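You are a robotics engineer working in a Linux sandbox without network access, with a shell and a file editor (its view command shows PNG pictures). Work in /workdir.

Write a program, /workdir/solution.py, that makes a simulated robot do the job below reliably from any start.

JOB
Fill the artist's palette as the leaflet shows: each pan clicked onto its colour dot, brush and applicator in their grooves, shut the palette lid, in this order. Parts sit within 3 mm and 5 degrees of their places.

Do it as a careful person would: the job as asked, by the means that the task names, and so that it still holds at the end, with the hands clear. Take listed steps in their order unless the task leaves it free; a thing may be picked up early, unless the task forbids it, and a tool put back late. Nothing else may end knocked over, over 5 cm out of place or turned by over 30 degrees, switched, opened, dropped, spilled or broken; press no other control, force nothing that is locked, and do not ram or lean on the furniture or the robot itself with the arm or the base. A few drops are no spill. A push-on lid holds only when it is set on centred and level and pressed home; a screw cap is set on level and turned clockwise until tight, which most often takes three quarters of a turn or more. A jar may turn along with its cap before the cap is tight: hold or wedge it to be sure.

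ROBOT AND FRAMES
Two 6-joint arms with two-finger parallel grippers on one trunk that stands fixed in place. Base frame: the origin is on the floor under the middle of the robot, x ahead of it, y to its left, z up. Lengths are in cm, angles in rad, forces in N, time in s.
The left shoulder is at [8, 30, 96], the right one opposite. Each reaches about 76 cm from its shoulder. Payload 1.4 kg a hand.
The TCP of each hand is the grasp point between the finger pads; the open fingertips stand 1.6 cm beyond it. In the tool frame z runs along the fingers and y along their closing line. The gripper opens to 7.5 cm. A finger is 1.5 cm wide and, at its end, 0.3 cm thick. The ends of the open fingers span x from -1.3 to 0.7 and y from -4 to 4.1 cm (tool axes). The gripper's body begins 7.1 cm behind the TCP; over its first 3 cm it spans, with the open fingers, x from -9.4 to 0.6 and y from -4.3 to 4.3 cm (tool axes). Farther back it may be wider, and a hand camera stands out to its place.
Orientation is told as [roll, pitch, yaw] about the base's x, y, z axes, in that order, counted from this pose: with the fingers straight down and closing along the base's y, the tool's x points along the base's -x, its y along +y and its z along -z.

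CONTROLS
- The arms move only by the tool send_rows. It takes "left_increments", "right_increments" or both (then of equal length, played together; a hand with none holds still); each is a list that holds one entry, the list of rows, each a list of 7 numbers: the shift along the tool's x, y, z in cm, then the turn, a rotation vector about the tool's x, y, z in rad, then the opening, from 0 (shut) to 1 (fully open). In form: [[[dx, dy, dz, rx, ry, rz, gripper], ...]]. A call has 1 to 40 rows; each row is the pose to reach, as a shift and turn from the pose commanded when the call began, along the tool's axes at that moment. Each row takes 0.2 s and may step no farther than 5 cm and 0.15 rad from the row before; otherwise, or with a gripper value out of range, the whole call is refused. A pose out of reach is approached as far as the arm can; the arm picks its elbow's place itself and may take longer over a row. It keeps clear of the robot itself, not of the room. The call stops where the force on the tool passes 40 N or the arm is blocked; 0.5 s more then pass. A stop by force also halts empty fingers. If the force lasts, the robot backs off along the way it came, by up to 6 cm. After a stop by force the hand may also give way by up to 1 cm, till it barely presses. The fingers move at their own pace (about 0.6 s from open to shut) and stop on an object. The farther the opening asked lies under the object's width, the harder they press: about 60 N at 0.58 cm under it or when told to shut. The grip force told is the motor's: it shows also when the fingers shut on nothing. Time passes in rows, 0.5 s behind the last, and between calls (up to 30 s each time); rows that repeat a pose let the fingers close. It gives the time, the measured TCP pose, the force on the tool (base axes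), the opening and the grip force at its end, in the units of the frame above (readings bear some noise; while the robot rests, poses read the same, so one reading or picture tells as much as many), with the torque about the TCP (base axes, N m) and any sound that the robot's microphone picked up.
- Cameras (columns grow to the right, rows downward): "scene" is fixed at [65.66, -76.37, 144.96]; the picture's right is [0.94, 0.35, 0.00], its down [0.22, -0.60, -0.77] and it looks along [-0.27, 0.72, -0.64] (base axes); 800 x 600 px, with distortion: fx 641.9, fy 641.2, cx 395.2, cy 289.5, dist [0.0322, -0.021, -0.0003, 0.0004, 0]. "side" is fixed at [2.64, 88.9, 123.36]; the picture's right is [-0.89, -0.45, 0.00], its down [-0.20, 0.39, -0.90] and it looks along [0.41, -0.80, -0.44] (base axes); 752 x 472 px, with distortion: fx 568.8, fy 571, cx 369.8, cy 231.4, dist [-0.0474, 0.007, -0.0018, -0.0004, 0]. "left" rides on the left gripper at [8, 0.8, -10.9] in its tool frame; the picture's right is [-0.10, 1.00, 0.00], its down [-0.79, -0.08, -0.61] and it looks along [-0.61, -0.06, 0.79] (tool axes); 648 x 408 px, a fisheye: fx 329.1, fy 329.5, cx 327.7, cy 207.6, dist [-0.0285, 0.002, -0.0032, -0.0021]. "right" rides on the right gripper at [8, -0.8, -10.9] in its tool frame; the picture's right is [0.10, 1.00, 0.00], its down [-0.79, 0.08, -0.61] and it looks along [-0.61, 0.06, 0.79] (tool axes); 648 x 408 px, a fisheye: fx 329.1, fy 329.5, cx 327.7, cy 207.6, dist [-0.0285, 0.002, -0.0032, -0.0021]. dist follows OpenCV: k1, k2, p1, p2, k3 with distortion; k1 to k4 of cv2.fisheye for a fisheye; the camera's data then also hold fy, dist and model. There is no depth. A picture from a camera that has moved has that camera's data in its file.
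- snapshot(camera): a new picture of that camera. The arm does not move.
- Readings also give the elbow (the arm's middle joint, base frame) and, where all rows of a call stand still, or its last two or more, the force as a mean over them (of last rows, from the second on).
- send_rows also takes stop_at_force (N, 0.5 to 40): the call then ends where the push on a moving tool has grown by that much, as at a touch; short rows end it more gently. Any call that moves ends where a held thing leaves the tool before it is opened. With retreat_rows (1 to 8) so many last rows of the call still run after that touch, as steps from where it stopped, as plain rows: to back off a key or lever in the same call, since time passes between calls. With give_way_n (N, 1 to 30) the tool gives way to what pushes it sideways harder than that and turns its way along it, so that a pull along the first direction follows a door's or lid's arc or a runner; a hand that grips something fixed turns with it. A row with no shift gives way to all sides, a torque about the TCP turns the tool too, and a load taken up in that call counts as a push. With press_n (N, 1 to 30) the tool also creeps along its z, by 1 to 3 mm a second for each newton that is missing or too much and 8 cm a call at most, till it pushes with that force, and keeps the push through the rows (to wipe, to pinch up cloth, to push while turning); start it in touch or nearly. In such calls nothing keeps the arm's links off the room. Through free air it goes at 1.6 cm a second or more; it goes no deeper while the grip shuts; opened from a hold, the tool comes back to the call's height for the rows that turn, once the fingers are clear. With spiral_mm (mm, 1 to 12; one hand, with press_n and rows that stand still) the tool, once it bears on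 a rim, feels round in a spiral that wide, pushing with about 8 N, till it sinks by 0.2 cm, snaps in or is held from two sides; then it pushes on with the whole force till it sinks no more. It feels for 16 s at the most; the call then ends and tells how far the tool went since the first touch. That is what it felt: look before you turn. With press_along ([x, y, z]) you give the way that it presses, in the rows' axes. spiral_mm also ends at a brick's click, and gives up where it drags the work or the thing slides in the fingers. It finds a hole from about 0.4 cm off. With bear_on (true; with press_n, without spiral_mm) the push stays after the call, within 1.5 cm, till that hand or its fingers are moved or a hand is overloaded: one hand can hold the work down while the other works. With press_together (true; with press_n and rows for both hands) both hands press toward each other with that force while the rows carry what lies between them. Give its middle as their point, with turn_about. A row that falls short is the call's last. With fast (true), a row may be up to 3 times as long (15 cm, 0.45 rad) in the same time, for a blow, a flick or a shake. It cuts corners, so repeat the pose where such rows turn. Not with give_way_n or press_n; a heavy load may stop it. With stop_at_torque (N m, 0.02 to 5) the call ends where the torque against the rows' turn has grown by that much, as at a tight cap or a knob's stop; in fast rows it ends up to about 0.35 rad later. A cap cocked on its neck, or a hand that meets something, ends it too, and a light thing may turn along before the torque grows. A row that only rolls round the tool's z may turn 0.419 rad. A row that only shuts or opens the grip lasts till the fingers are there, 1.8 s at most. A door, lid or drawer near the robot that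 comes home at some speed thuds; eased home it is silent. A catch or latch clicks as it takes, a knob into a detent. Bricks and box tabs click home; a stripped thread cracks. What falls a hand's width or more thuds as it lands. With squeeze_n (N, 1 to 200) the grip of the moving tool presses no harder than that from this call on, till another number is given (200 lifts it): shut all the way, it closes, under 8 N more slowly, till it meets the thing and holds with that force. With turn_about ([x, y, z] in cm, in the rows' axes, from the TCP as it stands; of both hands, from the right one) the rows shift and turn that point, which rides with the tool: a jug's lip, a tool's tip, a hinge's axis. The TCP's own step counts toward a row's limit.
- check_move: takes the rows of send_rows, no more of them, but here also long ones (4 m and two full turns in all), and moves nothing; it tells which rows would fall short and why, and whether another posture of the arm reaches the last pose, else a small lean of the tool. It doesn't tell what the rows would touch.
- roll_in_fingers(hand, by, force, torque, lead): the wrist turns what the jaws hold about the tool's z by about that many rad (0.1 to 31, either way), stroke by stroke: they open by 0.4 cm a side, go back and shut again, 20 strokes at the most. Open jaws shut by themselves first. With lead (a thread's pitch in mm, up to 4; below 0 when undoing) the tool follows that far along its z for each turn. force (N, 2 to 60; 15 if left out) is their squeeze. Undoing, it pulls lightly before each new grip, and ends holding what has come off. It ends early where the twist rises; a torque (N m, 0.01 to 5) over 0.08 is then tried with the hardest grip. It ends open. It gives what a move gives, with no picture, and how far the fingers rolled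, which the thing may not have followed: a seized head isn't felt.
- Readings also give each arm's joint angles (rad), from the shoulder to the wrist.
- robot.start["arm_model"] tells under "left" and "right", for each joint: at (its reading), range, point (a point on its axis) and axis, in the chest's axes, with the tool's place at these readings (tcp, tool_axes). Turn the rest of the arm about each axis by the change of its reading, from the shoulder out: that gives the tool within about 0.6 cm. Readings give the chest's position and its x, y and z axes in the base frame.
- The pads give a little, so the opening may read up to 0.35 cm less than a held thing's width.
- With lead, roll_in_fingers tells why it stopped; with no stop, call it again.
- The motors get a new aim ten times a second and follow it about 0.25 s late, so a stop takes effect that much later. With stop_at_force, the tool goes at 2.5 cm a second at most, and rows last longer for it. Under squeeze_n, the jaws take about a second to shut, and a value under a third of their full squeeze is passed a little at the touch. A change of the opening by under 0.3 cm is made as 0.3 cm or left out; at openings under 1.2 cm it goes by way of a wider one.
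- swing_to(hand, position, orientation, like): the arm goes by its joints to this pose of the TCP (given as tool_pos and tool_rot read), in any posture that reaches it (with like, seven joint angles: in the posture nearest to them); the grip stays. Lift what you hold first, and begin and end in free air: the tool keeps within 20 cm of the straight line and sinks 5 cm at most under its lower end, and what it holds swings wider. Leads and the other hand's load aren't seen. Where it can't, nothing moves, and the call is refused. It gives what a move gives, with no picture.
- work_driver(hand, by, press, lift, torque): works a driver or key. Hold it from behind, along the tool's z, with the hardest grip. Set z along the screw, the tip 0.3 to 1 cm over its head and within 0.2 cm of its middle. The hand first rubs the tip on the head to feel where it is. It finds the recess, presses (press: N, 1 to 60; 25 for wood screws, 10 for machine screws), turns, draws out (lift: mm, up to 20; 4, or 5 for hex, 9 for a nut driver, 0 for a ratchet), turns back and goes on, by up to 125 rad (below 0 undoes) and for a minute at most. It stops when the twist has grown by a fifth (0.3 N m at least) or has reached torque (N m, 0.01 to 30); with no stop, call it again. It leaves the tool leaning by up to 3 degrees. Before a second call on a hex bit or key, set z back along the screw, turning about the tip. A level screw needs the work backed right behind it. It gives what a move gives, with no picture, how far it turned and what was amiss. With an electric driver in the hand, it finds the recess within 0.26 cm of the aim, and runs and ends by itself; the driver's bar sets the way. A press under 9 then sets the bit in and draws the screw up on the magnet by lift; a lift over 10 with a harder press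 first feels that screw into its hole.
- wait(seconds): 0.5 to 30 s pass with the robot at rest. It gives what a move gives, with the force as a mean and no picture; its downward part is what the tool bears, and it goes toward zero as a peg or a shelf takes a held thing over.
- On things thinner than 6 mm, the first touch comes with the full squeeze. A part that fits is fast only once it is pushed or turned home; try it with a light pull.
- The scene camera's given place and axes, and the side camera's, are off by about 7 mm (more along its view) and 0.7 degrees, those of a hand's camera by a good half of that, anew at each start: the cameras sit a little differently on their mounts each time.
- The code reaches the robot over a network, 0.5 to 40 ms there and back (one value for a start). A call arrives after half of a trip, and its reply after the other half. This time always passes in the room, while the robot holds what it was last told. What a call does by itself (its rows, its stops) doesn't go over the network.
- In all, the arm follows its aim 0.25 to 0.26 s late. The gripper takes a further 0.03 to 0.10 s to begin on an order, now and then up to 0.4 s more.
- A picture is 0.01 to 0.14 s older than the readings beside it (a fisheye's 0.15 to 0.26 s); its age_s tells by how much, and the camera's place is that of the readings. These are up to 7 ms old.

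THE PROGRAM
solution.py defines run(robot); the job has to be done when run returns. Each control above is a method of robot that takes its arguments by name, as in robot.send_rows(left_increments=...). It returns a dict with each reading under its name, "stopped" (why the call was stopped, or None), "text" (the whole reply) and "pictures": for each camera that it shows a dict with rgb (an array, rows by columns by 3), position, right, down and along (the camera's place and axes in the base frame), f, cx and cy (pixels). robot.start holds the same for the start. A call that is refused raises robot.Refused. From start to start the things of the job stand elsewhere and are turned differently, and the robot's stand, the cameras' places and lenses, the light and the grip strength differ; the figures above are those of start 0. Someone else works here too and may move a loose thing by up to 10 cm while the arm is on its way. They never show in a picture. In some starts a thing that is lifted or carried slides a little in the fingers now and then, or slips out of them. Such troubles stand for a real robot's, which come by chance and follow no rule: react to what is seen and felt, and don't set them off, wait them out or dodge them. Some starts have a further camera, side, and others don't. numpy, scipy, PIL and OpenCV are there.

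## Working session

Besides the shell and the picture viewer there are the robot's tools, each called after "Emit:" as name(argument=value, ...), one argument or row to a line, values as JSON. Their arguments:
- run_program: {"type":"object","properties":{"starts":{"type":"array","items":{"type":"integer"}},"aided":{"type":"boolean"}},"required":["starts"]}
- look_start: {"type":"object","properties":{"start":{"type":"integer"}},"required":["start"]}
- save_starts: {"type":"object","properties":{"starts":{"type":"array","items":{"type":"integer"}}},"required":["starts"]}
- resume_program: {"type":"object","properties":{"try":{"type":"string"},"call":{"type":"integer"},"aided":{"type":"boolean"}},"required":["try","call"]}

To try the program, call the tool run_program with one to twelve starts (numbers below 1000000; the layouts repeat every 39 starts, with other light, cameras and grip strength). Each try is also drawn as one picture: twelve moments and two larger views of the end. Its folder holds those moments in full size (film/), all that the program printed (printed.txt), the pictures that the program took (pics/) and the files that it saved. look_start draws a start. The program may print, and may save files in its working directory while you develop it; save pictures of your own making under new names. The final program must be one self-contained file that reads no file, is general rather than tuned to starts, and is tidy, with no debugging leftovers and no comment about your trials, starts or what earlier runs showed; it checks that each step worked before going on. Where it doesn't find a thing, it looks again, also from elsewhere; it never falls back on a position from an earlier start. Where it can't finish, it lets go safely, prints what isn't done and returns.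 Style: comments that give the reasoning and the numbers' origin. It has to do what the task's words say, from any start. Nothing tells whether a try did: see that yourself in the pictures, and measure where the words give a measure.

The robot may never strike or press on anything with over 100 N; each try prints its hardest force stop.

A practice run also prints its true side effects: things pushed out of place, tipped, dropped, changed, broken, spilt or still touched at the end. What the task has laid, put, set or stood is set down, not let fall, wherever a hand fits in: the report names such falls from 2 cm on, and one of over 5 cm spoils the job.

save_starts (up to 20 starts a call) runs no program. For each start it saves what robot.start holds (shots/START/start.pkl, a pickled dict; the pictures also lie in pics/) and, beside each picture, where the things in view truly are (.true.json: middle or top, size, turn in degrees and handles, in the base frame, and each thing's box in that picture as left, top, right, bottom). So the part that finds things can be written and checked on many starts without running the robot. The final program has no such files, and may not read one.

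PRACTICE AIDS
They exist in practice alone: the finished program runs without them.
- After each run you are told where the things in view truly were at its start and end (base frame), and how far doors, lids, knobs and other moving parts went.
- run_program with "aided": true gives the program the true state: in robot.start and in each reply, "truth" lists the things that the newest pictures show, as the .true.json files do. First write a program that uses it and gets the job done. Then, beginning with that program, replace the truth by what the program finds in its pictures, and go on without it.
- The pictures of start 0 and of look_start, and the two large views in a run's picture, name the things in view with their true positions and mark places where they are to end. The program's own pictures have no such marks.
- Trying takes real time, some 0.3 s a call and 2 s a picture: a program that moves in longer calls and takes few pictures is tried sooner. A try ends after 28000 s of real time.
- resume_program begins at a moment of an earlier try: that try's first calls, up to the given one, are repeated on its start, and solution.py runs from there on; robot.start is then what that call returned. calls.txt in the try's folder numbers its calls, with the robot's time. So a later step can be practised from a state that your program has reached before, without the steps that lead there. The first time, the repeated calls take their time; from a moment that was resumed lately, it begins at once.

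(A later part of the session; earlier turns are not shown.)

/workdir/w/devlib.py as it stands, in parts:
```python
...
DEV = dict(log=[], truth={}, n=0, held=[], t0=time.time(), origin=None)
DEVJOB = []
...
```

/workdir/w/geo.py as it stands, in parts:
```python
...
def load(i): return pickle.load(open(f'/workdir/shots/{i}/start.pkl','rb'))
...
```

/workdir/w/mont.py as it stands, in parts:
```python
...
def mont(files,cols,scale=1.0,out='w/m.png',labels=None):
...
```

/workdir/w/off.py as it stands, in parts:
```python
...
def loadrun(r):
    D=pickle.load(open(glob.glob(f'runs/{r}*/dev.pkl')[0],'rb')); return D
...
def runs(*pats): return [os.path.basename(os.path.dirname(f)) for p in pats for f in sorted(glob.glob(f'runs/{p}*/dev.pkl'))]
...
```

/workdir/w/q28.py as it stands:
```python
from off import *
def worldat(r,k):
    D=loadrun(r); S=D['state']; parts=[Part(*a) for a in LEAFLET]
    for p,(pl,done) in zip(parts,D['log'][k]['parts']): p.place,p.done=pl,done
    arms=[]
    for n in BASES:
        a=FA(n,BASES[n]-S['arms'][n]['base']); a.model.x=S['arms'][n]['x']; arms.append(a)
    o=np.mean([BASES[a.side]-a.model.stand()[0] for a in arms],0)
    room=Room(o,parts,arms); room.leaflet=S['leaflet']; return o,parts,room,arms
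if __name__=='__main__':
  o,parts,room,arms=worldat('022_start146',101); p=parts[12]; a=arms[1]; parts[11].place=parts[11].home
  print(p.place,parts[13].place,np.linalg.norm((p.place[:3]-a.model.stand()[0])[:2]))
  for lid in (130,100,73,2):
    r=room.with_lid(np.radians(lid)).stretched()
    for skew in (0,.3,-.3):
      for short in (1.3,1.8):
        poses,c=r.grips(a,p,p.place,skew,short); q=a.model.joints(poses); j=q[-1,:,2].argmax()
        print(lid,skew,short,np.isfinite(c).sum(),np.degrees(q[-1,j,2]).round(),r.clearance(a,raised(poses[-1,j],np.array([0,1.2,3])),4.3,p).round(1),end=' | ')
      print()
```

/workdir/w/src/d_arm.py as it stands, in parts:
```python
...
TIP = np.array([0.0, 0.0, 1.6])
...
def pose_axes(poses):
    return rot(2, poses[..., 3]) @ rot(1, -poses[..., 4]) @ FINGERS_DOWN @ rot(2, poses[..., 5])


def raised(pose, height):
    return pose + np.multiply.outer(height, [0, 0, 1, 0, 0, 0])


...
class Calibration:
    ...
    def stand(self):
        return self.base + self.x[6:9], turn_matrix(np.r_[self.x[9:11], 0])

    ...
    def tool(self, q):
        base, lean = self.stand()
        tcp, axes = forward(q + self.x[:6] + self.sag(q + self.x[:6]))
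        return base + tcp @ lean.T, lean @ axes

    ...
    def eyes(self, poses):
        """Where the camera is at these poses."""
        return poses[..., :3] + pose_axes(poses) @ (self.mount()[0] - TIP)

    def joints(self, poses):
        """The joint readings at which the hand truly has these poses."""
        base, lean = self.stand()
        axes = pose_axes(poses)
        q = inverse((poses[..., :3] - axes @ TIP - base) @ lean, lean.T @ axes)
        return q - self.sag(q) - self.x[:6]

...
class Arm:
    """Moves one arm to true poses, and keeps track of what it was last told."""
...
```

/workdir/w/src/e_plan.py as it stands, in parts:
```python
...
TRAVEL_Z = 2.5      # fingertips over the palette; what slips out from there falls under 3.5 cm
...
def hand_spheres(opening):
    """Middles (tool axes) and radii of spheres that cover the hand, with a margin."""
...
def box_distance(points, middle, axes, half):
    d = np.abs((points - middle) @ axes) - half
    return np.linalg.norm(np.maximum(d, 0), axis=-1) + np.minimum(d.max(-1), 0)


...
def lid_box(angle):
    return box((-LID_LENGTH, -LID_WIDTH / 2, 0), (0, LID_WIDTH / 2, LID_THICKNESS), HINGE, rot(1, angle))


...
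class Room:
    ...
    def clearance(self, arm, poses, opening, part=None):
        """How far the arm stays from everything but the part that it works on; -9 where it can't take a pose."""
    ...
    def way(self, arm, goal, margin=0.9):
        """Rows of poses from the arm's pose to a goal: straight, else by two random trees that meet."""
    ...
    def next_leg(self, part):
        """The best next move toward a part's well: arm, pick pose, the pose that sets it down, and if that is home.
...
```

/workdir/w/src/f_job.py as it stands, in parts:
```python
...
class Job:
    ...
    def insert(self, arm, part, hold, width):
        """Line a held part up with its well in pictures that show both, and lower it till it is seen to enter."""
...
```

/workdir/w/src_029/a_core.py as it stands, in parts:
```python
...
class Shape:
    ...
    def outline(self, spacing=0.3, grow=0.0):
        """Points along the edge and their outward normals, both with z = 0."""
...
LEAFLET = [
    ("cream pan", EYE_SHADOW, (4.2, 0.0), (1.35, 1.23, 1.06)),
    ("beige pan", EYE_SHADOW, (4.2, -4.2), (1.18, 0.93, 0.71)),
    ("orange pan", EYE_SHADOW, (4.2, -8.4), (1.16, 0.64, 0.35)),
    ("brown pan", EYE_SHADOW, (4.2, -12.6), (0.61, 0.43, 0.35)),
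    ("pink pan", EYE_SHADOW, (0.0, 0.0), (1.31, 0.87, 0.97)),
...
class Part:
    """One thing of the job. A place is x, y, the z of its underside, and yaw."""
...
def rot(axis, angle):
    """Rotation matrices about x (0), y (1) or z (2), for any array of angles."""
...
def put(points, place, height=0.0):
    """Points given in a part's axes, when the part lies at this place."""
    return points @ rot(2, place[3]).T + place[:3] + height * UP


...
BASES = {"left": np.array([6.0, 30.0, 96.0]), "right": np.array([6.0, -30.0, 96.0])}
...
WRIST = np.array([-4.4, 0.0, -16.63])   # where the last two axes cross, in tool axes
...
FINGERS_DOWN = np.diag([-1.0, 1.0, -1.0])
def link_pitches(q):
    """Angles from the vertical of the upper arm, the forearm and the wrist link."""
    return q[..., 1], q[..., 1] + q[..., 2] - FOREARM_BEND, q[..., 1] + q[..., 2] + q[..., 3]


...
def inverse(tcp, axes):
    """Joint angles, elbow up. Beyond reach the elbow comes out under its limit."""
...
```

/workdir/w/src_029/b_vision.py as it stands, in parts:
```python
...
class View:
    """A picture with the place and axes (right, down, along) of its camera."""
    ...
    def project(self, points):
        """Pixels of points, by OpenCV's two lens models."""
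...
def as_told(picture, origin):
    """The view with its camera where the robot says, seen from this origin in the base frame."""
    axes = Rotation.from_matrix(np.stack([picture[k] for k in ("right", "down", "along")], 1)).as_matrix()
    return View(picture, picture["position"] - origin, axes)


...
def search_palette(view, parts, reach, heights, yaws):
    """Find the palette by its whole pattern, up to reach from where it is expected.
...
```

```bash
cd /workdir/w && cat > q40.py <<'E'
from q28 import *
r='034_start232'
o,parts,room,arms=worldat(r,59); D=loadrun(r); L=D['log'][59]; a=arms[1]; p=parts[6]
print(o,L['pose'],np.degrees(L['q']),p.place, 'base',a.model.stand()[0])
room.lid=np.radians(82.8)
leg=room.next_leg(p); print(leg[1],leg[2])
pick=L['pose'].copy(); pick[2]=TRAVEL_Z+0.4
print('eye',a.model.eyes(pick))
a.pose=pick; drop=leg[2]
held=p.place; p.place=None
a.load=(put(p.kind.body.outline(1.5)[0], held) - leg[1][:3]) @ pose_axes(leg[1]) + TIP
rows=np.array(room.way(a,raised(drop,TRAVEL_Z-drop[2])))
for x in rows: print(x.round(2),np.degrees(a.model.joints(x)).round(),room.clearance(a,x[None],4.2).round(1),a.model.eyes(x).round(1))
E
python q40.py
```

```text
[47.111  9.726 75.658] [ 12.913 -23.608   1.9    -1.832  -0.314   0.   ] [  7.734  64.381  53.916  49.518 -17.078 112.326] [ 12.839 -23.883  -1.4     0.   ] base [-40.399 -39.943  20.037]
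[ 12.913 -23.608  -0.645  -1.832  -0.314   0.   ] [-19.202 -20.202  -0.645   0.785  -0.314   0.   ]
eye [ 13.28  -19.997  17.446]
[ 12.53 -25.38   2.93  -1.77  -0.33   0.  ] [  5.  64.  52.  53. -18. 106.] [2.7] [ 12.6 -22.   17.5]
[ 12.08 -27.51   2.96  -1.69  -0.36   0.  ] [  2.  66.  50.  56. -20.  99.] [3.5] [ 11.9 -24.5  17.6]
[ 11.63 -29.64   2.99  -1.62  -0.38   0.  ] [ -0.  68.  45.  61. -22.  91.] [3.5] [ 11.2 -27.   17.7]
[ 11.25 -31.42   3.02  -1.56  -0.4    0.  ] [ -3.  71.  39.  66. -23.  85.] [3.5] [ 10.6 -29.1  17.8]
[ 11.25 -31.42   3.02  -1.56  -0.4    0.  ] [ -3.  71.  39.  66. -23.  85.] [3.5] [ 10.6 -29.1  17.8]
[  8.61 -30.5    3.    -1.52  -0.39   0.  ] [ -2.  63.  56.  58. -22.  84.] [3.2] [  7.9 -28.   17.8]
[  5.96 -29.58   2.99  -1.48  -0.38   0.  ] [ -0.  57.  68.  53. -22.  83.] [1.8] [  5.1 -27.   17.7]
[  3.76 -28.81   2.97  -1.45  -0.36   0.  ] [  1.  52.  76.  49. -21.  82.] [1.1] [  2.8 -26.1  17.7]
[  1.56 -28.04   2.96  -1.41  -0.35   0.  ] [  2.  48.  84.  46. -20.  81.] [1.7] [  0.5 -25.2  17.6]
[ -1.09 -27.12   2.94  -1.37  -0.34   0.  ] [  4.  44.  92.  43. -20.  81.] [3.2] [ -2.3 -24.1  17.6]
[ -3.73 -26.2    2.92  -1.33  -0.33   0.  ] [  6.  40.  99.  39. -19.  80.] [2.6] [ -5.1 -23.1  17.5]
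[ -6.37 -25.28   2.9   -1.29  -0.32   0.  ] [  8.  36. 106.  36. -18.  80.] [2.2] [ -7.9 -22.1  17.5]
[ -9.02 -24.36   2.88  -1.26  -0.31   0.  ] [ 11.  32. 112.  34. -18.  81.] [2.1] [-10.7 -21.   17.4]
[-11.66 -23.44   2.87  -1.22  -0.29   0.  ] [ 13.  28. 118.  31. -17.  81.] [2.1] [-13.5 -20.   17.3]
[-14.3  -22.52   2.85  -1.18  -0.28   0.  ] [ 17.  25. 123.  29. -16.  82.] [2.4] [-16.4 -19.   17.3]
[-16.06 -21.9    2.84  -1.15  -0.27   0.  ] [ 19.  23. 127.  28. -16.  83.] [3.2] [-18.3 -18.3  17.2]
[-16.06 -21.9    2.84  -1.15  -0.27   0.  ] [ 19.  23. 127.  28. -16.  83.] [3.2] [-18.3 -18.3  17.2]
[-16.26 -21.8    2.82  -1.03  -0.28   0.  ] [ 20.  25. 124.  30. -16.  77.] [3.3] [-18.9 -18.6  17.2]
[-16.45 -21.69   2.8   -0.91  -0.28   0.  ] [ 20.  27. 121.  33. -16.  71.] [3.4] [-19.4 -18.8  17.2]
[-16.64 -21.59   2.77  -0.79  -0.28   0.  ] [ 21.  28. 118.  36. -15.  64.] [3.4] [-19.9 -19.1  17.2]
[-16.83 -21.49   2.75  -0.68  -0.28   0.  ] [ 22.  30. 115.  38. -15.  59.] [3.4] [-20.3 -19.4  17.2]
[-17.02 -21.38   2.73  -0.56  -0.29   0.  ] [ 24.  32. 112.  41. -14.  53.] [3.4] [-20.7 -19.8  17.2]
[-17.18 -21.3    2.72  -0.46  -0.29   0.  ] [ 25.  33. 109.  43. -13.  48.] [3.3] [-21.  -20.1  17.2]
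[-17.38 -21.19   2.7   -0.34  -0.29   0.  ] [ 26.  35. 107.  45. -12.  43.] [3.3] [-21.3 -20.4  17.2]
[-17.57 -21.09   2.68  -0.22  -0.29   0.  ] [ 28.  37. 104.  47. -11.  38.] [3.3] [-21.5 -20.8  17.1]
[-17.76 -20.98   2.65  -0.1   -0.3    0.  ] [ 29.  38. 102.  49. -10.  32.] [3.3] [-21.6 -21.2  17.1]
[-17.99 -20.86   2.63   0.03  -0.3    0.  ] [ 31.  39. 100.  51.  -9.  27.] [3.3] [-21.8 -21.6  17.1]
[-18.18 -20.76   2.61   0.15  -0.3    0.  ] [33. 40. 98. 53. -7. 22.] [3.2] [-21.8 -21.9  17.1]
[-18.37 -20.65   2.59   0.27  -0.3    0.  ] [35. 41. 97. 54. -6. 17.] [3.2] [-21.8 -22.2  17.1]
[-18.56 -20.55   2.57   0.39  -0.31   0.  ] [37. 42. 96. 55. -5. 12.] [3.2] [-21.8 -22.5  17.1]
[-18.75 -20.44   2.55   0.51  -0.31   0.  ] [39. 42. 95. 55. -3.  8.] [3.2] [-21.7 -22.7  17.1]
[-18.95 -20.34   2.53   0.63  -0.31   0.  ] [41. 43. 94. 56. -2.  3.] [3.2] [-21.5 -22.9  17.1]
[-19.14 -20.24   2.51   0.75  -0.31   0.  ] [43. 43. 94. 56. -0. -2.] [3.2] [-21.4 -23.1  17. ]
[-19.2  -20.2    2.5    0.79  -0.31   0.  ] [44. 43. 94. 56.  0. -3.] [3.1] [-21.3 -23.1  17. ]
[-19.2  -20.2    2.5    0.79  -0.31   0.  ] [44. 43. 94. 56.  0. -3.] [3.1] [-21.3 -23.1  17. ]
```

View /workdir/runs/034_start232/film/10_671s.png

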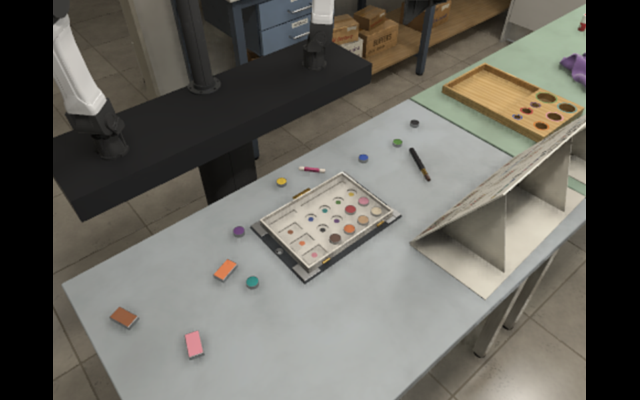

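```bash
cd /workdir && cat > solution.py <<'E'
def run(robot):
    s = robot.start
    for k in ("clock", "right_tool_pos", "right_tool_rot", "right_joint angles", "right_contact_force", "stopped", "text"):
        print(k, s.get(k))
    robot.snapshot(camera="scene"); robot.snapshot(camera="right"); robot.snapshot(camera="left")
E
```

```text
(no output)
```

Emit:
resume_program(
  try="034_start232",
  call=291,
)

```text
start 232: the program ran to its end; ended at 663 s after 3 calls; force stops 0; side effects: pal shadow purple is still touched; pal lid is still touched; picture: runs/035_start232/film.png
truly, at the start (base frame, cm): palette brush middle [47.3, 31.1, 74.6], turned -27.0 degrees; shadow applicator middle [30.7, 8.6, 74.5], turned -140.0 degrees; cream eye shadow pan middle [42.6, 39.4, 74.5], turned -81.0 degrees; beige eye shadow pan middle [30.1, -30.8, 74.5], turned 68.0 degrees; orange eye shadow pan middle [28.9, -12.5, 74.5], turned 75.0 degrees; brown eye shadow pan middle [34.5, -25.8, 74.5], turned -57.0 degrees; pink eye shadow pan middle [35.3, -19.6, 74.5], turned -106.0 degrees; red eye shadow pan middle [27.9, 22.8, 74.5], turned -108.0 degrees; purple eye shadow pan middle [61.0, -14.1, 74.5], turned -68.0 degrees; black eye shadow pan middle [34.5, 43.3, 74.5], turned 28.0 degrees; yellow eye shadow pan middle [29.6, -0.3, 74.5], turned -155.0 degrees; green eye shadow pan middle [37.5, 33.1, 74.5], turned 83.0 degrees; teal eye shadow pan middle [49.6, -22.6, 74.5], turned -34.0 degrees; blue eye shadow pan middle [36.2, 21.6, 74.5], turned 111.0 degrees; pink blusher pan middle [53.9, -38.2, 74.5], turned 161.0 degrees; orange blusher pan middle [43.5, -25.1, 74.5], turned -70.0 degrees
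truly, at the end (base frame, cm): palette brush middle [47.3, 31.1, 74.6], turned -27.0 degrees; shadow applicator middle [30.7, 8.6, 74.5], turned -140.0 degrees; cream eye shadow pan middle [52.5, 10.0, 75.7], turned 145.0 degrees; beige eye shadow pan middle [52.5, 5.8, 76.1], turned 177.0 degrees; orange eye shadow pan middle [52.5, 1.6, 76.5], turned 149.0 degrees; brown eye shadow pan middle [52.5, -2.6, 76.9], turned 77.0 degrees; pink eye shadow pan middle [48.3, 10.0, 75.7], turned 94.0 degrees; red eye shadow pan middle [48.3, 5.8, 76.1], turned -33.0 degrees; purple eye shadow pan middle [36.8, -15.0, 78.9], turned 45.0 degrees; black eye shadow pan middle [34.5, 43.3, 74.5], turned 28.0 degrees; yellow eye shadow pan middle [29.6, -0.3, 74.5], turned -155.0 degrees; green eye shadow pan middle [37.5, 33.1, 74.5], turned 83.0 degrees; teal eye shadow pan middle [49.6, -22.6, 74.5], turned -34.0 degrees; blue eye shadow pan middle [36.2, 21.6, 74.5], turned 111.0 degrees; pink blusher pan middle [53.9, -38.2, 74.5], turned 161.0 degrees; orange blusher pan middle [43.5, -25.1, 74.5], turned -70.0 degrees
clock 662.5
right_tool_pos [36.11, -13.85, 80.39]
right_tool_rot [0.017, 0.253, 0.185]
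right_joint angles [0.426, 0.827, 0.0, 1.449, 1.108, 1.494, 0.232]
right_contact_force [4.9, 3.8, -1.5]
stopped stopped in row 10 (right hand): the arm was blocked; the commanded pose is now the measured one
text clock: 662.5
left_tool_pos: [21.91, 48.7, 99.65]
left_tool_rot: [0.056, -0.019, 0.82]
left_contact_force: [-0.2, 0.4, 1.0]
left_torque: [-0.01, -0.02, -0.03]
left_opening: 0.0
left_finger_force: 16.5
left_joint angles: [-0.827, 0.049, 0.0, 1.709, 1.365, 1.627, -0.007]
left_elbow: [8.2, 32.41, 122.41]
right_tool_pos: [36.11, -13.85, 80.39]
right_tool_rot: [0.017, 0.253, 0.185]
right_contact_force: [4.9, 3.8, -1.5]
right_torque: [-0.09, 0.1, 0.06]
right_opening: 2.46
right_finger_force: 21.1
right_joint angles: [0.426, 0.827, 0.0, 1.449, 1.108, 1.494, 0.232]
right_elbow: [25.48, -21.21, 113.89]
right joints allow a turn about the tool's z of: [1.745, -2.269]
the right forearm leant on something, up to 20 N
chest position: [0.02, -0.0, 96.01]
chest axes: [[1.0, 0.0, 0.0], [0.0, 1.0, 0.0], [0.0, 0.0, 1.0]]
stops so far: 1
stopped in row 10 (right hand): the arm was blocked; the commanded pose is now the measured one
```

```bash
cd /workdir && ls runs/035_start232/pics | tail -8; python - <<'E'
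import sys,glob; sys.path.insert(0,'w')
from mont import mont
f=sorted(glob.glob('runs/035_start232/pics/*.png'))[-3:]
mont(f,2,1.0,labels=[x[-13:] for x in f])
E
```

```text
338_scene.json
338_scene.png
339_right.json
339_right.png
340_left.json
340_left.png
```

View /workdir/w/m.png

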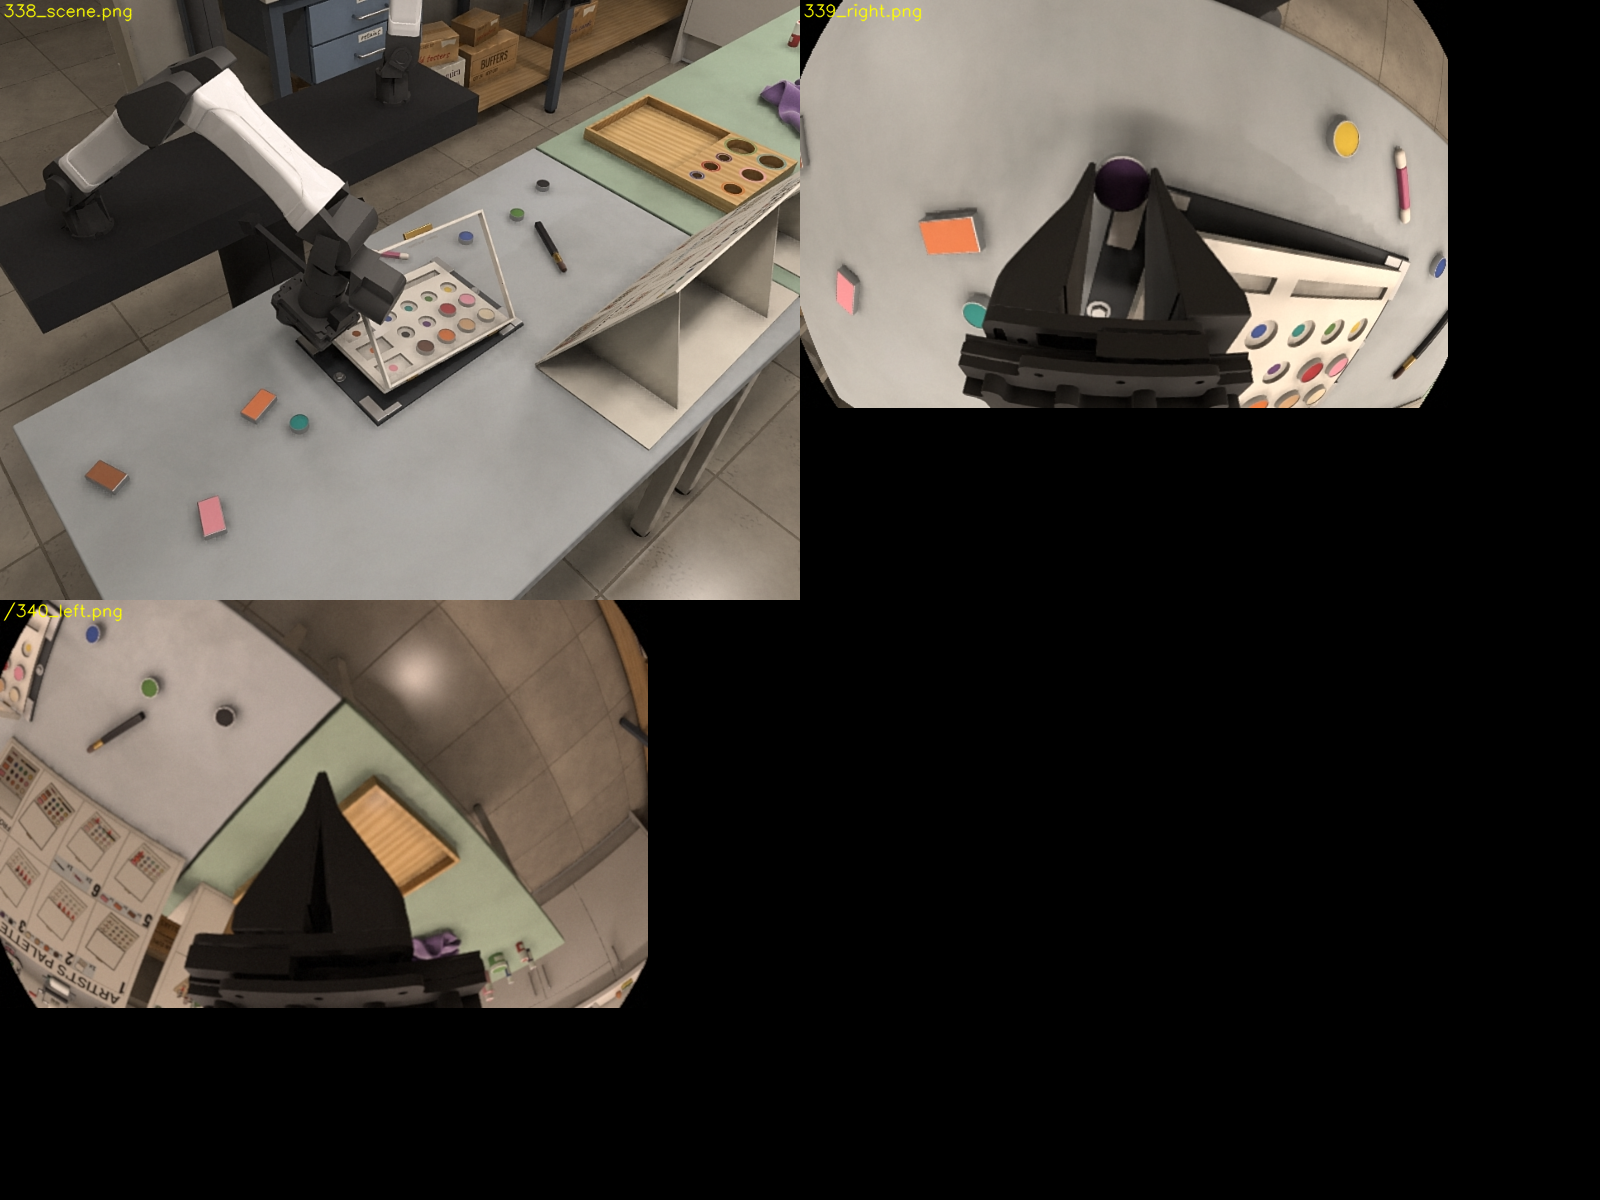

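```bash
cd /workdir && cat >> w/devlib.py <<'E'
DEV['moves'] = []
_move = Arm.move
def _newmove(self, poses, offsets=0):
    room = DEVJOB[0].room
    DEV['moves'].append(dict(side=self.side, t=self.clock, k=len(DEV['log']), poses=np.array([self.pose, *poses]), lid=room and room.lid, opening=self.opening, load=self.load))
    return _move(self, poses, offsets)
Arm.move = _newmove
E
cat w/build.py; cat w/e0.py; python w/build.py dev w/e0.py
```

```text
"""build.py dev [extra.py] | final"""
import sys,glob,re
src=''.join(open(f).read().rstrip('\n')+'\n\n\n' for f in sorted(glob.glob('/workdir/w/src/[a-z]_*.py'))).rstrip('\n')+'\n'
if sys.argv[1]=='dev':
    src+='\n\n'+open('/workdir/w/devlib.py').read()+''.join('\n'+open(f).read() for f in sys.argv[2:])+'\n_run = run\ndef run(robot):\n    try: _run(DevRobot(robot))\n    except Exception: dev(traceback.format_exc()); print(traceback.format_exc())\n    finally: dev_save(DEVJOB[0])\n'
else:
    src=''.join(l for l in src.splitlines(True) if not l.rstrip().endswith('#dev'))
    assert 'dev' not in re.sub(r'deviation','',src)
compile(src,'solution.py','exec'); open('/workdir/solution.py','w').write(src); print(len(src.splitlines()),'lines')
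DEV['shots']=False
2208 lines
```

Emit:
run_program(
  starts=[232],
  aided=true,
)

```text
start 232: the program ran to its end; ended at 1483 s after 681 calls; force stops 0; side effects: none; picture: runs/036_start232/film.png
truly, at the start (base frame, cm): palette brush middle [47.3, 31.1, 74.6], turned -27.0 degrees; shadow applicator middle [30.7, 8.6, 74.5], turned -140.0 degrees; cream eye shadow pan middle [42.6, 39.4, 74.5], turned -81.0 degrees; beige eye shadow pan middle [30.1, -30.8, 74.5], turned 68.0 degrees; orange eye shadow pan middle [28.9, -12.5, 74.5], turned 75.0 degrees; brown eye shadow pan middle [34.5, -25.8, 74.5], turned -57.0 degrees; pink eye shadow pan middle [35.3, -19.6, 74.5], turned -106.0 degrees; red eye shadow pan middle [27.9, 22.8, 74.5], turned -108.0 degrees; purple eye shadow pan middle [61.0, -14.1, 74.5], turned -68.0 degrees; black eye shadow pan middle [34.5, 43.3, 74.5], turned 28.0 degrees; yellow eye shadow pan middle [29.6, -0.3, 74.5], turned -155.0 degrees; green eye shadow pan middle [37.5, 33.1, 74.5], turned 83.0 degrees; teal eye shadow pan middle [49.6, -22.6, 74.5], turned -34.0 degrees; blue eye shadow pan middle [36.2, 21.6, 74.5], turned 111.0 degrees; pink blusher pan middle [53.9, -38.2, 74.5], turned 161.0 degrees; orange blusher pan middle [43.5, -25.1, 74.5], turned -70.0 degrees
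truly, at the end (base frame, cm): palette brush middle [40.2, 4.6, 75.5], turned -90.0 degrees; shadow applicator middle [40.2, -7.5, 75.4], turned 90.0 degrees; cream eye shadow pan middle [52.6, 9.9, 75.5], turned 143.0 degrees; beige eye shadow pan middle [52.6, 5.7, 75.5], turned 170.0 degrees; orange eye shadow pan middle [52.6, 1.5, 75.5], turned 145.0 degrees; brown eye shadow pan middle [52.6, -2.7, 75.5], turned 77.0 degrees; pink eye shadow pan middle [48.4, 9.9, 75.5], turned 44.0 degrees; red eye shadow pan middle [48.4, 5.7, 75.5], turned -33.0 degrees; purple eye shadow pan middle [48.4, 1.5, 75.5], turned 80.0 degrees; black eye shadow pan middle [48.4, -2.7, 75.5], turned 88.0 degrees; yellow eye shadow pan middle [44.2, 9.9, 75.5], turned -140.0 degrees; green eye shadow pan middle [44.2, 5.7, 75.5], turned 52.0 degrees; teal eye shadow pan middle [44.2, 1.5, 75.5], turned 41.0 degrees; blue eye shadow pan middle [44.2, -2.7, 75.5], turned -10.0 degrees; pink blusher pan middle [52.6, -8.6, 75.5], turned -90.0 degrees; orange blusher pan middle [48.4, -8.6, 75.5], turned 90.0 degrees
purple pan: the right arm did not get there: stopped in row 10 (right hand): the arm was blocked; the commanded pose is now the measured one
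The palette is filled and shut.
```

```bash
cd /workdir && n=$(grep -n "^lid 130" runs/036_start232/dev.txt | head -1| cut -d: -f1); sed -n "$n,+32p" runs/036_start232/dev.txt | grep -v "settle err" | cut -c1-200; cd w; cat > q41.py <<'E'
from q28 import *
r='036_start232'; D=loadrun(r)
ms=[m for m in D['moves'] if len(m['load']) and m['lid']<2 and len(m['poses'])>12]
m=ms[0]; o,parts,room,arms=worldat(r,m['k']-1); a=arms[1]; a.load=m['load']; room.lid=m['lid']; print(np.degrees(m['lid']),m['t'])
parts[6].place=None
mid,rad=hand_spheres(0)
for i,x in enumerate(m['poses'][:36]):
    pts=x[:3]+(mid-TIP)@pose_axes(x).T; d=box_distance(pts,*lid_box(room.lid))-rad; j=d.argmin()
    print(i,x.round(2),np.degrees(a.model.joints(x)).round(),room.clearance(a,x[None],0).round(1),mid[j],d[j].round(1),pts[j].round(1))
E
python q41.py
```

```text
lid 130 to 82: right [ 17.71 -19.99  11.65   1.42   1.47   0.32]
~  picture 63 t=730 real=502
  clasp 85.0 score 0.50
~  rival -3.0 0.00
purple pan: right [ 13. -24.] tilt -21 skew 0.00 to [-19.2 -20.2] t=730
~  picture 64 t=743 real=509
~  spot moved [ 0.04  0.06 -0.    0.  ] [vs truth [0.14 0.04 0.05] tilt 0]
~  gripped gap 2.46 miss [ 0.14  0.   -0.31]
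STOP stopped in row 10 (right hand): the arm was blocked; the commanded pose is now the measure F [-0.2, -0.6, 1.4]
SETBACK purple pan: the right arm did not get there: stopped in row 10 (right hand): the arm was blocked; the commanded pose is now the measured one 
search: missing [('purple pan', False)] unseen 69
~  picture 65 t=778 real=529
search: missing [] unseen 29
~parts: purple pan [ -9.8 -25.8]; black pan [-13.8  33.6]; yellow pan [-18.6 -10.1]; green pan [-10.8  23.4]; teal pan [  1.4 -32.4]; blue pan [-12.2  11.8]; pink blusher [  5.8 -48. ]; orange blusher
parts off: 
lid 85 to 130: right [  6.39 -20.01  15.64   0.99   1.56   0.36]
~  picture 66 t=796 real=541
  clasp 127.5 score 0.35
~  rival -3.0 0.00
purple pan: right [-10. -26.] tilt -6 skew 0.00 to home t=796
~  picture 67 t=803 real=545
~  spot moved [-0.03  0.16 -0.    0.  ] [vs truth [-0.02  0.03  0.05] tilt 0]
~  gripped gap 2.44 miss [-0.02 -0.   -0.08]
~  picture 68 t=816 real=553
~  palette share 0.90 0.91
~  held at [-0.14 -0.29  0.8  -0.  ] share 0.80 inhand [-0.01  0.    0.02 -0.  ] model [-0.15 -0.33  0.05] [vs truth [-0.09 -0.14  0.05] tilt 0]
84.62499999999999 753.4
0 [ 12.96 -23.54   2.9   -1.83  -0.37   0.  ] [  7.  63.  56.  48. -20. 112.] [2.2] [-0.4 -3.7 -7.7] 2.2 [  8.4 -26.2  11.4]
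1 [ 12.76 -26.26   2.83  -1.81  -0.38   0.  ] [  4.  63.  56.  49. -21. 107.] [3.4] [  8.8  -0.8 -12. ] 3.8 [ 12.7 -23.   18.7]
2 [ 12.59 -28.52   2.78  -1.78  -0.39   0.  ] [  1.  63.  56.  51. -22. 103.] [3.4] [  8.8  -0.8 -12. ] 4.3 [ 12.4 -25.5  18.7]
3 [ 12.59 -28.52   2.78  -1.78  -0.39   0.  ] [  1.  63.  56.  51. -22. 103.] [3.4] [  8.8  -0.8 -12. ] 4.3 [ 12.4 -25.5  18.7]
4 [  9.7  -28.59   2.78  -1.8   -0.39   0.  ] [  1.  55.  72.  43. -22. 104.] [2.1] [  8.8  -0.8 -12. ] 2.1 [  9.6 -25.5  18.7]
5 [  7.28 -28.65   2.78  -1.81  -0.39   0.  ] [  1.  49.  83.  37. -21. 105.] [1.] [  8.8  -0.8 -12. ] 1.0 [  7.2 -25.5  18.7]
6 [  5.35 -28.7    2.78  -1.82  -0.38   0.  ] [  1.  45.  90.  33. -21. 105.] [1.] [  8.8  -0.8 -12. ] 1.0 [  5.3 -25.5  18.7]
7 [  3.42 -28.74   2.78  -1.84  -0.38   0.  ] [  1.  41.  97.  30. -21. 106.] [1.5] [  8.8   0.8 -12. ] 1.5 [  5.  -26.   18.7]
8 [  3.42 -28.74   2.78  -1.84  -0.38   0.  ] [  1.  41.  97.  30. -21. 106.] [1.5] [  8.8   0.8 -12. ] 1.5 [  5.  -26.   18.7]
9 [  2.62 -28.43   2.77  -1.74  -0.38   0.  ] [  1.  42.  96.  33. -22. 101.] [1.4] [  8.8   0.8 -12. ] 1.4 [  3.9 -25.5  18.7]
10 [  1.81 -28.13   2.76  -1.65  -0.38   0.  ] [  2.  43.  94.  35. -22.  95.] [1.7] [  8.8   0.8 -12. ] 1.7 [  2.9 -25.1  18.7]
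11 [  0.85 -27.75   2.75  -1.54  -0.38   0.  ] [  2.  44.  92.  39. -22.  89.] [2.5] [  8.8   0.8 -12. ] 2.5 [  1.5 -24.6  18.6]
12 [ -0.12 -27.38   2.74  -1.42  -0.38   0.  ] [  3.  45.  90.  42. -22.  82.] [3.2] [  8.8   0.8 -12. ] 3.5 [  0.2 -24.2  18.6]
13 [ -1.08 -27.01   2.73  -1.31  -0.38   0.  ] [  3.  46.  89.  45. -21.  76.] [3.] [  8.8   0.8 -12. ] 4.6 [ -1.1 -23.8  18.6]
14 [ -2.05 -26.64   2.71  -1.2   -0.38   0.  ] [  5.  47.  87.  48. -21.  71.] [2.7] [-0.4  3.7 -7.7] 5.6 [  2.8 -28.8  11.2]
15 [ -3.01 -26.27   2.7   -1.09  -0.38   0.  ] [  6.  48.  85.  51. -20.  65.] [2.4] [-0.4  3.7 -7.7] 5.2 [  2.  -27.9  11.2]
16 [ -3.98 -25.9    2.69  -0.97  -0.38   0.  ] [  7.  49.  83.  53. -19.  60.] [2.2] [-0.4  3.7 -7.7] 5.1 [  1.2 -27.   11.2]
17 [ -4.94 -25.53   2.68  -0.86  -0.38   0.  ] [  8.  50.  82.  55. -18.  55.] [2.] [-0.4  3.7 -7.7] 5.2 [  0.3 -26.   11.2]
18 [ -5.91 -25.16   2.67  -0.75  -0.38   0.  ] [ 10.  50.  81.  57. -17.  50.] [1.9] [-3.   3.7 -7.7] 5.0 [  1.2 -26.7  10.2]
19 [ -6.87 -24.79   2.65  -0.64  -0.37   0.  ] [ 12.  51.  80.  59. -16.  45.] [1.9] [-5.8  3.7 -7.7] 4.4 [  2.4 -27.1   9.2]
20 [ -7.84 -24.42   2.64  -0.53  -0.37   0.  ] [ 14.  51.  80.  60. -15.  40.] [1.9] [-8.4  3.7 -7.7] 3.5 [  3.7 -26.8   8.2]
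21 [ -8.8  -24.05   2.63  -0.41  -0.37   0.  ] [ 16.  51.  79.  62. -14.  36.] [1.8] [-8.4  3.7 -7.7] 2.8 [  3.  -25.2   8.2]
22 [ -9.77 -23.68   2.62  -0.3   -0.37   0.  ] [ 18.  52.  79.  62. -12.  32.] [1.8] [-8.4  3.7 -7.7] 2.8 [  2.  -23.5   8.2]
23 [-10.73 -23.31   2.61  -0.19  -0.37   0.  ] [ 20.  51.  80.  63. -11.  28.] [1.8] [ -4.4   0.  -16.6] 2.9 [ -0.2 -25.3  18. ]
24 [-11.7  -22.94   2.59  -0.08  -0.37   0.  ] [ 23.  51.  80.  63. -10.  24.] [1.8] [ -4.4   0.  -16.6] 3.1 [ -1.  -23.8  18. ]
25 [-12.66 -22.57   2.58   0.04  -0.37   0.  ] [25. 51. 81. 64. -8. 20.] [1.8] [ -4.4   0.  -16.6] 3.9 [ -2.  -22.2  17.9]
26 [-13.63 -22.2    2.57   0.15  -0.37   0.  ] [28. 50. 82. 64. -7. 16.] [1.8] [ -4.4   0.  -16.6] 5.0 [ -3.1 -20.6  17.9]
27 [-14.59 -21.83   2.56   0.26  -0.37   0.  ] [30. 50. 83. 63. -6. 13.] [2.2] [ -4.4   0.  -16.6] 6.2 [ -4.3 -19.1  17.9]
28 [-15.56 -21.46   2.54   0.37  -0.37   0.  ] [33. 49. 84. 63. -4.  9.] [2.8] [ -4.4   0.  -16.6] 7.6 [ -5.6 -17.6  17.9]
29 [-16.53 -21.09   2.53   0.49  -0.37   0.  ] [36. 48. 86. 62. -3.  6.] [3.2] [ -4.4   0.  -16.6] 9.0 [ -7.1 -16.1  17.9]
30 [-17.49 -20.72   2.52   0.6   -0.37   0.  ] [39. 47. 87. 62. -2.  2.] [3.1] [ -4.4   0.  -16.6] 10.6 [ -8.7 -14.7  17.9]
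31 [-18.46 -20.35   2.51   0.71  -0.37   0.  ] [42. 47. 89. 61. -1. -1.] [3.1] [-8.4 -3.7 -7.7] 12.2 [ -7.6 -15.9   8.2]
32 [-19.1  -20.1    2.5    0.79  -0.37   0.  ] [44. 46. 90. 60.  0. -3.] [3.1] [-8.4 -3.7 -7.7] 13.3 [ -8.6 -14.8   8.2]
33 [-19.1  -20.1    2.5    0.79  -0.37   0.  ] [44. 46. 90. 60.  0. -3.] [3.1] [-8.4 -3.7 -7.7] 13.3 [ -8.6 -14.8   8.2]
34 [-19.1  -20.1    2.5    0.79  -0.37   0.  ] [44. 46. 90. 60.  0. -3.] [3.1] [-8.4 -3.7 -7.7] 13.3 [ -8.6 -14.8   8.2]
35 [-19.1  -20.1    2.5    0.79  -0.37   0.  ] [44. 46. 90. 60.  0. -3.] [3.1] [-8.4 -3.7 -7.7] 13.3 [ -8.6 -14.8   8.2]
```

```bash
cd /workdir/w && sed -n 1,75p src/b_vision.py; cat ../runs/035_start232/pics/338_scene.json
```

```text
# ---------------------------------------------------------------------- vision

class View:
    """A picture with the place and axes (right, down, along) of its camera."""

    def __init__(self, picture, position, axes, hidden=None):
        self.picture, self.position, self.axes = picture, position, axes
        self.rgb = np.asarray(picture["rgb"], np.float32)
        self.hidden = np.zeros(self.rgb.shape[:2], np.uint8) if hidden is None else hidden

    def moved(self, step):
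        """The view after a shift step[:3] and a turn step[3:] of its camera."""
        return View(self.picture, self.position + step[:3], turn_matrix(step[3:]) @ self.axes, self.hidden)

    def project(self, points):
        """Pixels of points, by OpenCV's two lens models."""
        x, y, z = np.moveaxis((points - self.position) @ self.axes, -1, 0)
        k = self.picture["dist"]
        if self.picture["model"] == "fisheye":
            r = np.hypot(x, y) + 1e-9
            t = np.arctan2(r, z)
            t2 = np.minimum(t * t, 1.5)
            scale = t * (1 + t2 * (k[0] + t2 * (k[1] + t2 * (k[2] + t2 * k[3])))) / r
            a, b = x * scale, y * scale
        else:
            x, y = x / np.maximum(z, 1e-3), y / np.maximum(z, 1e-3)
            r2 = np.minimum(x * x + y * y, 1.0)
            scale = 1 + r2 * (k[0] + r2 * (k[1] + r2 * k[4]))
            a = x * scale + 2 * k[2] * x * y + k[3] * (r2 + 2 * x * x)
            b = y * scale + 2 * k[3] * x * y + k[2] * (r2 + 2 * y * y)
        p = self.picture
        return np.stack([p["f"] * a + p["cx"], p["fy"] * b + p["cy"]], -1)

    def shows(self, pixels):
        """Which pixels lie in the picture, inside a fisheye's circle, and are not hidden."""
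        height, width = self.hidden.shape
        u, v = pixels[..., 0], pixels[..., 1]
        good = (u > 4) & (u < width - 5) & (v > 4) & (v < height - 5)
        if self.picture["model"] == "fisheye":
            good &= np.hypot(u - self.picture["cx"], v - self.picture["cy"]) < 0.94 * self.picture["f"]
        rows, columns = np.clip(v, 0, height - 1).astype(int), np.clip(u, 0, width - 1).astype(int)
        return good & (self.hidden[rows, columns] == 0)

    def colours(self, pixels):
        return sample(self.rgb, pixels)

    def hide(self, corners, margin=4):
        """Mark the convex body with these corners, and a margin in pixels, as hidden."""
        between = (corners[:, None] + corners[None]).reshape(-1, 3) / 2    # a fisheye bends edges
        hull = cv2.convexHull(np.round(self.project(between)).astype(np.int32))
        cv2.fillConvexPoly(self.hidden, hull, 1)
        if margin:
            cv2.polylines(self.hidden, [hull], True, 1, 2 * margin)


def as_told(picture, origin):
    """The view with its camera where the robot says, seen from this origin in the base frame."""
    axes = Rotation.from_matrix(np.stack([picture[k] for k in ("right", "down", "along")], 1)).as_matrix()
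    return View(picture, picture["position"] - origin, axes)


def balanced(picture, cast):
    """A picture with its camera's colour cast taken out."""
    return dict(picture, rgb=(picture["rgb"] / cast).astype(np.float32))


def sample(image, pixels):
    """An image's values at an array of (column, row) positions, interpolated."""
    maps = pixels.reshape(-1, pixels.shape[-2], 2).astype(np.float32)
    values = cv2.remap(image, maps, None, cv2.INTER_LINEAR, borderMode=cv2.BORDER_REPLICATE)
    return values.reshape(pixels.shape[:-1] + image.shape[2:])


def grid(area, z, step):
    """Points over an area at a height: rows run along x, columns along y."""
{"position": [100.0, -46.19, 153.78], "right": [0.639, 0.7692, 0.0], "down": [0.5496, -0.4565, -0.6997], "along": [-0.5382, 0.4471, -0.7144], "f": 693.3, "cx": 395.2, "cy": 289.5, "fy": 692.5, "dist": [0.0322, -0.021, -0.0003, 0.0004, 0], "model": "radial", "age_s": 0.119}
```

```bash
cd /workdir/w && cat > q42.py <<'E'
from q28 import *
import json
def pic(f):
    p=json.load(open(f+'.json')); p={k:np.array(v) if isinstance(v,list) else v for k,v in p.items()}; p['rgb']=cv2.imread(f+'.png')[...,::-1]; return p
r='034_start232'; o,parts,room,arms=worldat(r,59); a=arms[1]
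v,score=search_palette(as_told(pic('runs/034_start232/pics/'+sorted(x for x in os.listdir('runs/034_start232/pics') if 'scene.png' in x)[1][:-4]),o),[Part(*x) for x in LEAFLET],4,[0],[0]); print(score,v.position)
def circles(v,pts,rad,k,im,c):
    for P,R in zip(pts,rad):
        u=(v.project(P[None])[0]+.5)*k-.5; d=(P-v.position)@v.axes[:,2]
        cv2.circle(im,tuple(np.round(u).astype(int)),int(R*v.picture['f']/d*k),c,1,cv2.LINE_AA)
def overlay(v,model,q,k=4,extra=()):
    im=cv2.resize((255*(v.rgb[...,::-1]/255)**0.6).astype(np.uint8),None,fx=k,fy=k,interpolation=cv2.INTER_CUBIC)
    tcp,axes=model.tool(q); mid,rad=hand_spheres(2.4); big=rad>1
    circles(v,tcp+mid[big]@axes.T,rad[big],k,im,(0,255,0))
    qq=q+model.x[:6]; _,fo,li=(np.array([np.sin(p)*np.cos(qq[0]),np.sin(p)*np.sin(qq[0]),np.cos(p)]) for p in link_pitches(qq))
    W=tcp+axes@WRIST
    circles(v,[W-x*li-y*fo for x,y in ((3.7,0),(7.4,0),(7.4,4),(7.4,8),(7.4,12))],[4]*5,k,im,(0,255,255))
    X=rot(2,qq[0])@rot(1,link_pitches(qq)[2])
    circles(v,[W-X[:,0]*t for t in range(0,11,2)],[.15]*6,k,im,(0,0,255))
    if len(extra): circles(v,[W+X@e[:3] for e in np.array(extra)],np.array(extra)[:,3],k,im,(255,0,255))
    u=((v.project(W[None])[0])*k).astype(int); h=110*k
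    return im[max(0,u[1]-h):u[1]+h,max(0,u[0]-h):u[0]+h]
if __name__=='__main__':
    v2=View(pic('runs/035_start232/pics/338_scene'),v.position,v.axes)
    axes=Rotation.from_euler('xyz',[0.017, 0.253, 0.185]).as_matrix()@FINGERS_DOWN
    q=inverse(np.array([36.11, -13.85, 80.39])-BASES['right'],axes)
    v3=View(pic('runs/034_start232/pics/325_scene'),v.position,v.axes); D=loadrun(r)
    mont([overlay(v2,a.model,q),overlay(v3,a.model,D['log'][58]['q'])],2)
E
python q42.py
```

```text
0.67225957 [ 49.489 -55.566  78.122]
```

View /workdir/w/m.png

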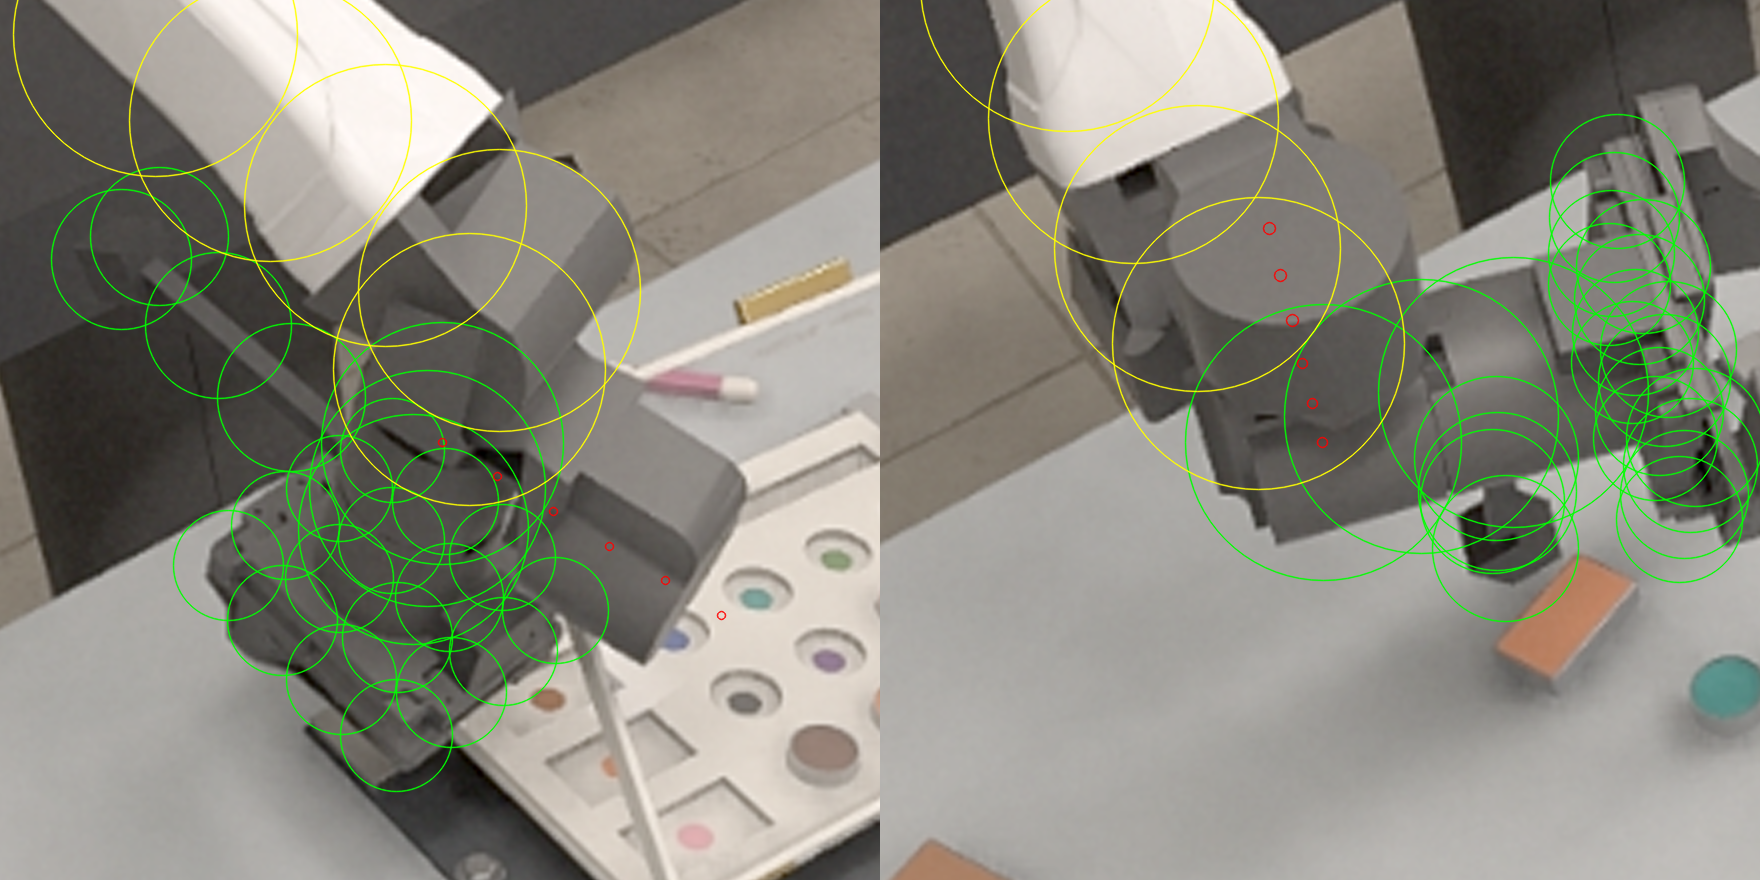

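```bash
cd /workdir/w && cat > q43.py <<'E'
from q42 import *
extra=[(-7.0,0,0,3.7),(-4,0,-3.5,3.5)]
ims=[]
for r in runs('034')[:12]:
    D=loadrun(r); o,parts,room,arms=worldat(r,30); d=f'runs/{r}/pics/'; fs=sorted(x[:-4] for x in os.listdir(d) if x.endswith('.png'))
    for cam in ('scene','side'):
        sc=[f for f in fs if cam in f]
        if len(sc)<3: continue
        v,score=search_palette(as_told(pic(d+sc[1]),o),[Part(*x) for x in LEAFLET],4,[0],[0])
        if score<.5: continue
        for f in sc[3:5]:
            i=fs.index(f); h=[g for g in fs[i-2:i] if 'left' in g or 'right' in g]
            if not h: continue
            im=cv2.imread(d+h[-1]+'.png')[...,::-1]
            for L in D['log']:
                if L['side'] in h[-1] and np.array_equal(cv2.imdecode(L['picture']['rgb'],1)[100:110,300:310],im[100:110,300:310]):
                    a=arms[L['side']=='right']; 
                    x=overlay(View(pic(d+f),v.position,v.axes),a.model,L['q'],2,extra)
                    if x.shape[0]>330 and x.shape[1]>330: ims.append(x)
                    break
print(len(ims)); mont(ims[:12],4)
E
python q43.py
```

```text
0.67225957 [ 49.489 -55.566  78.122]
37
```

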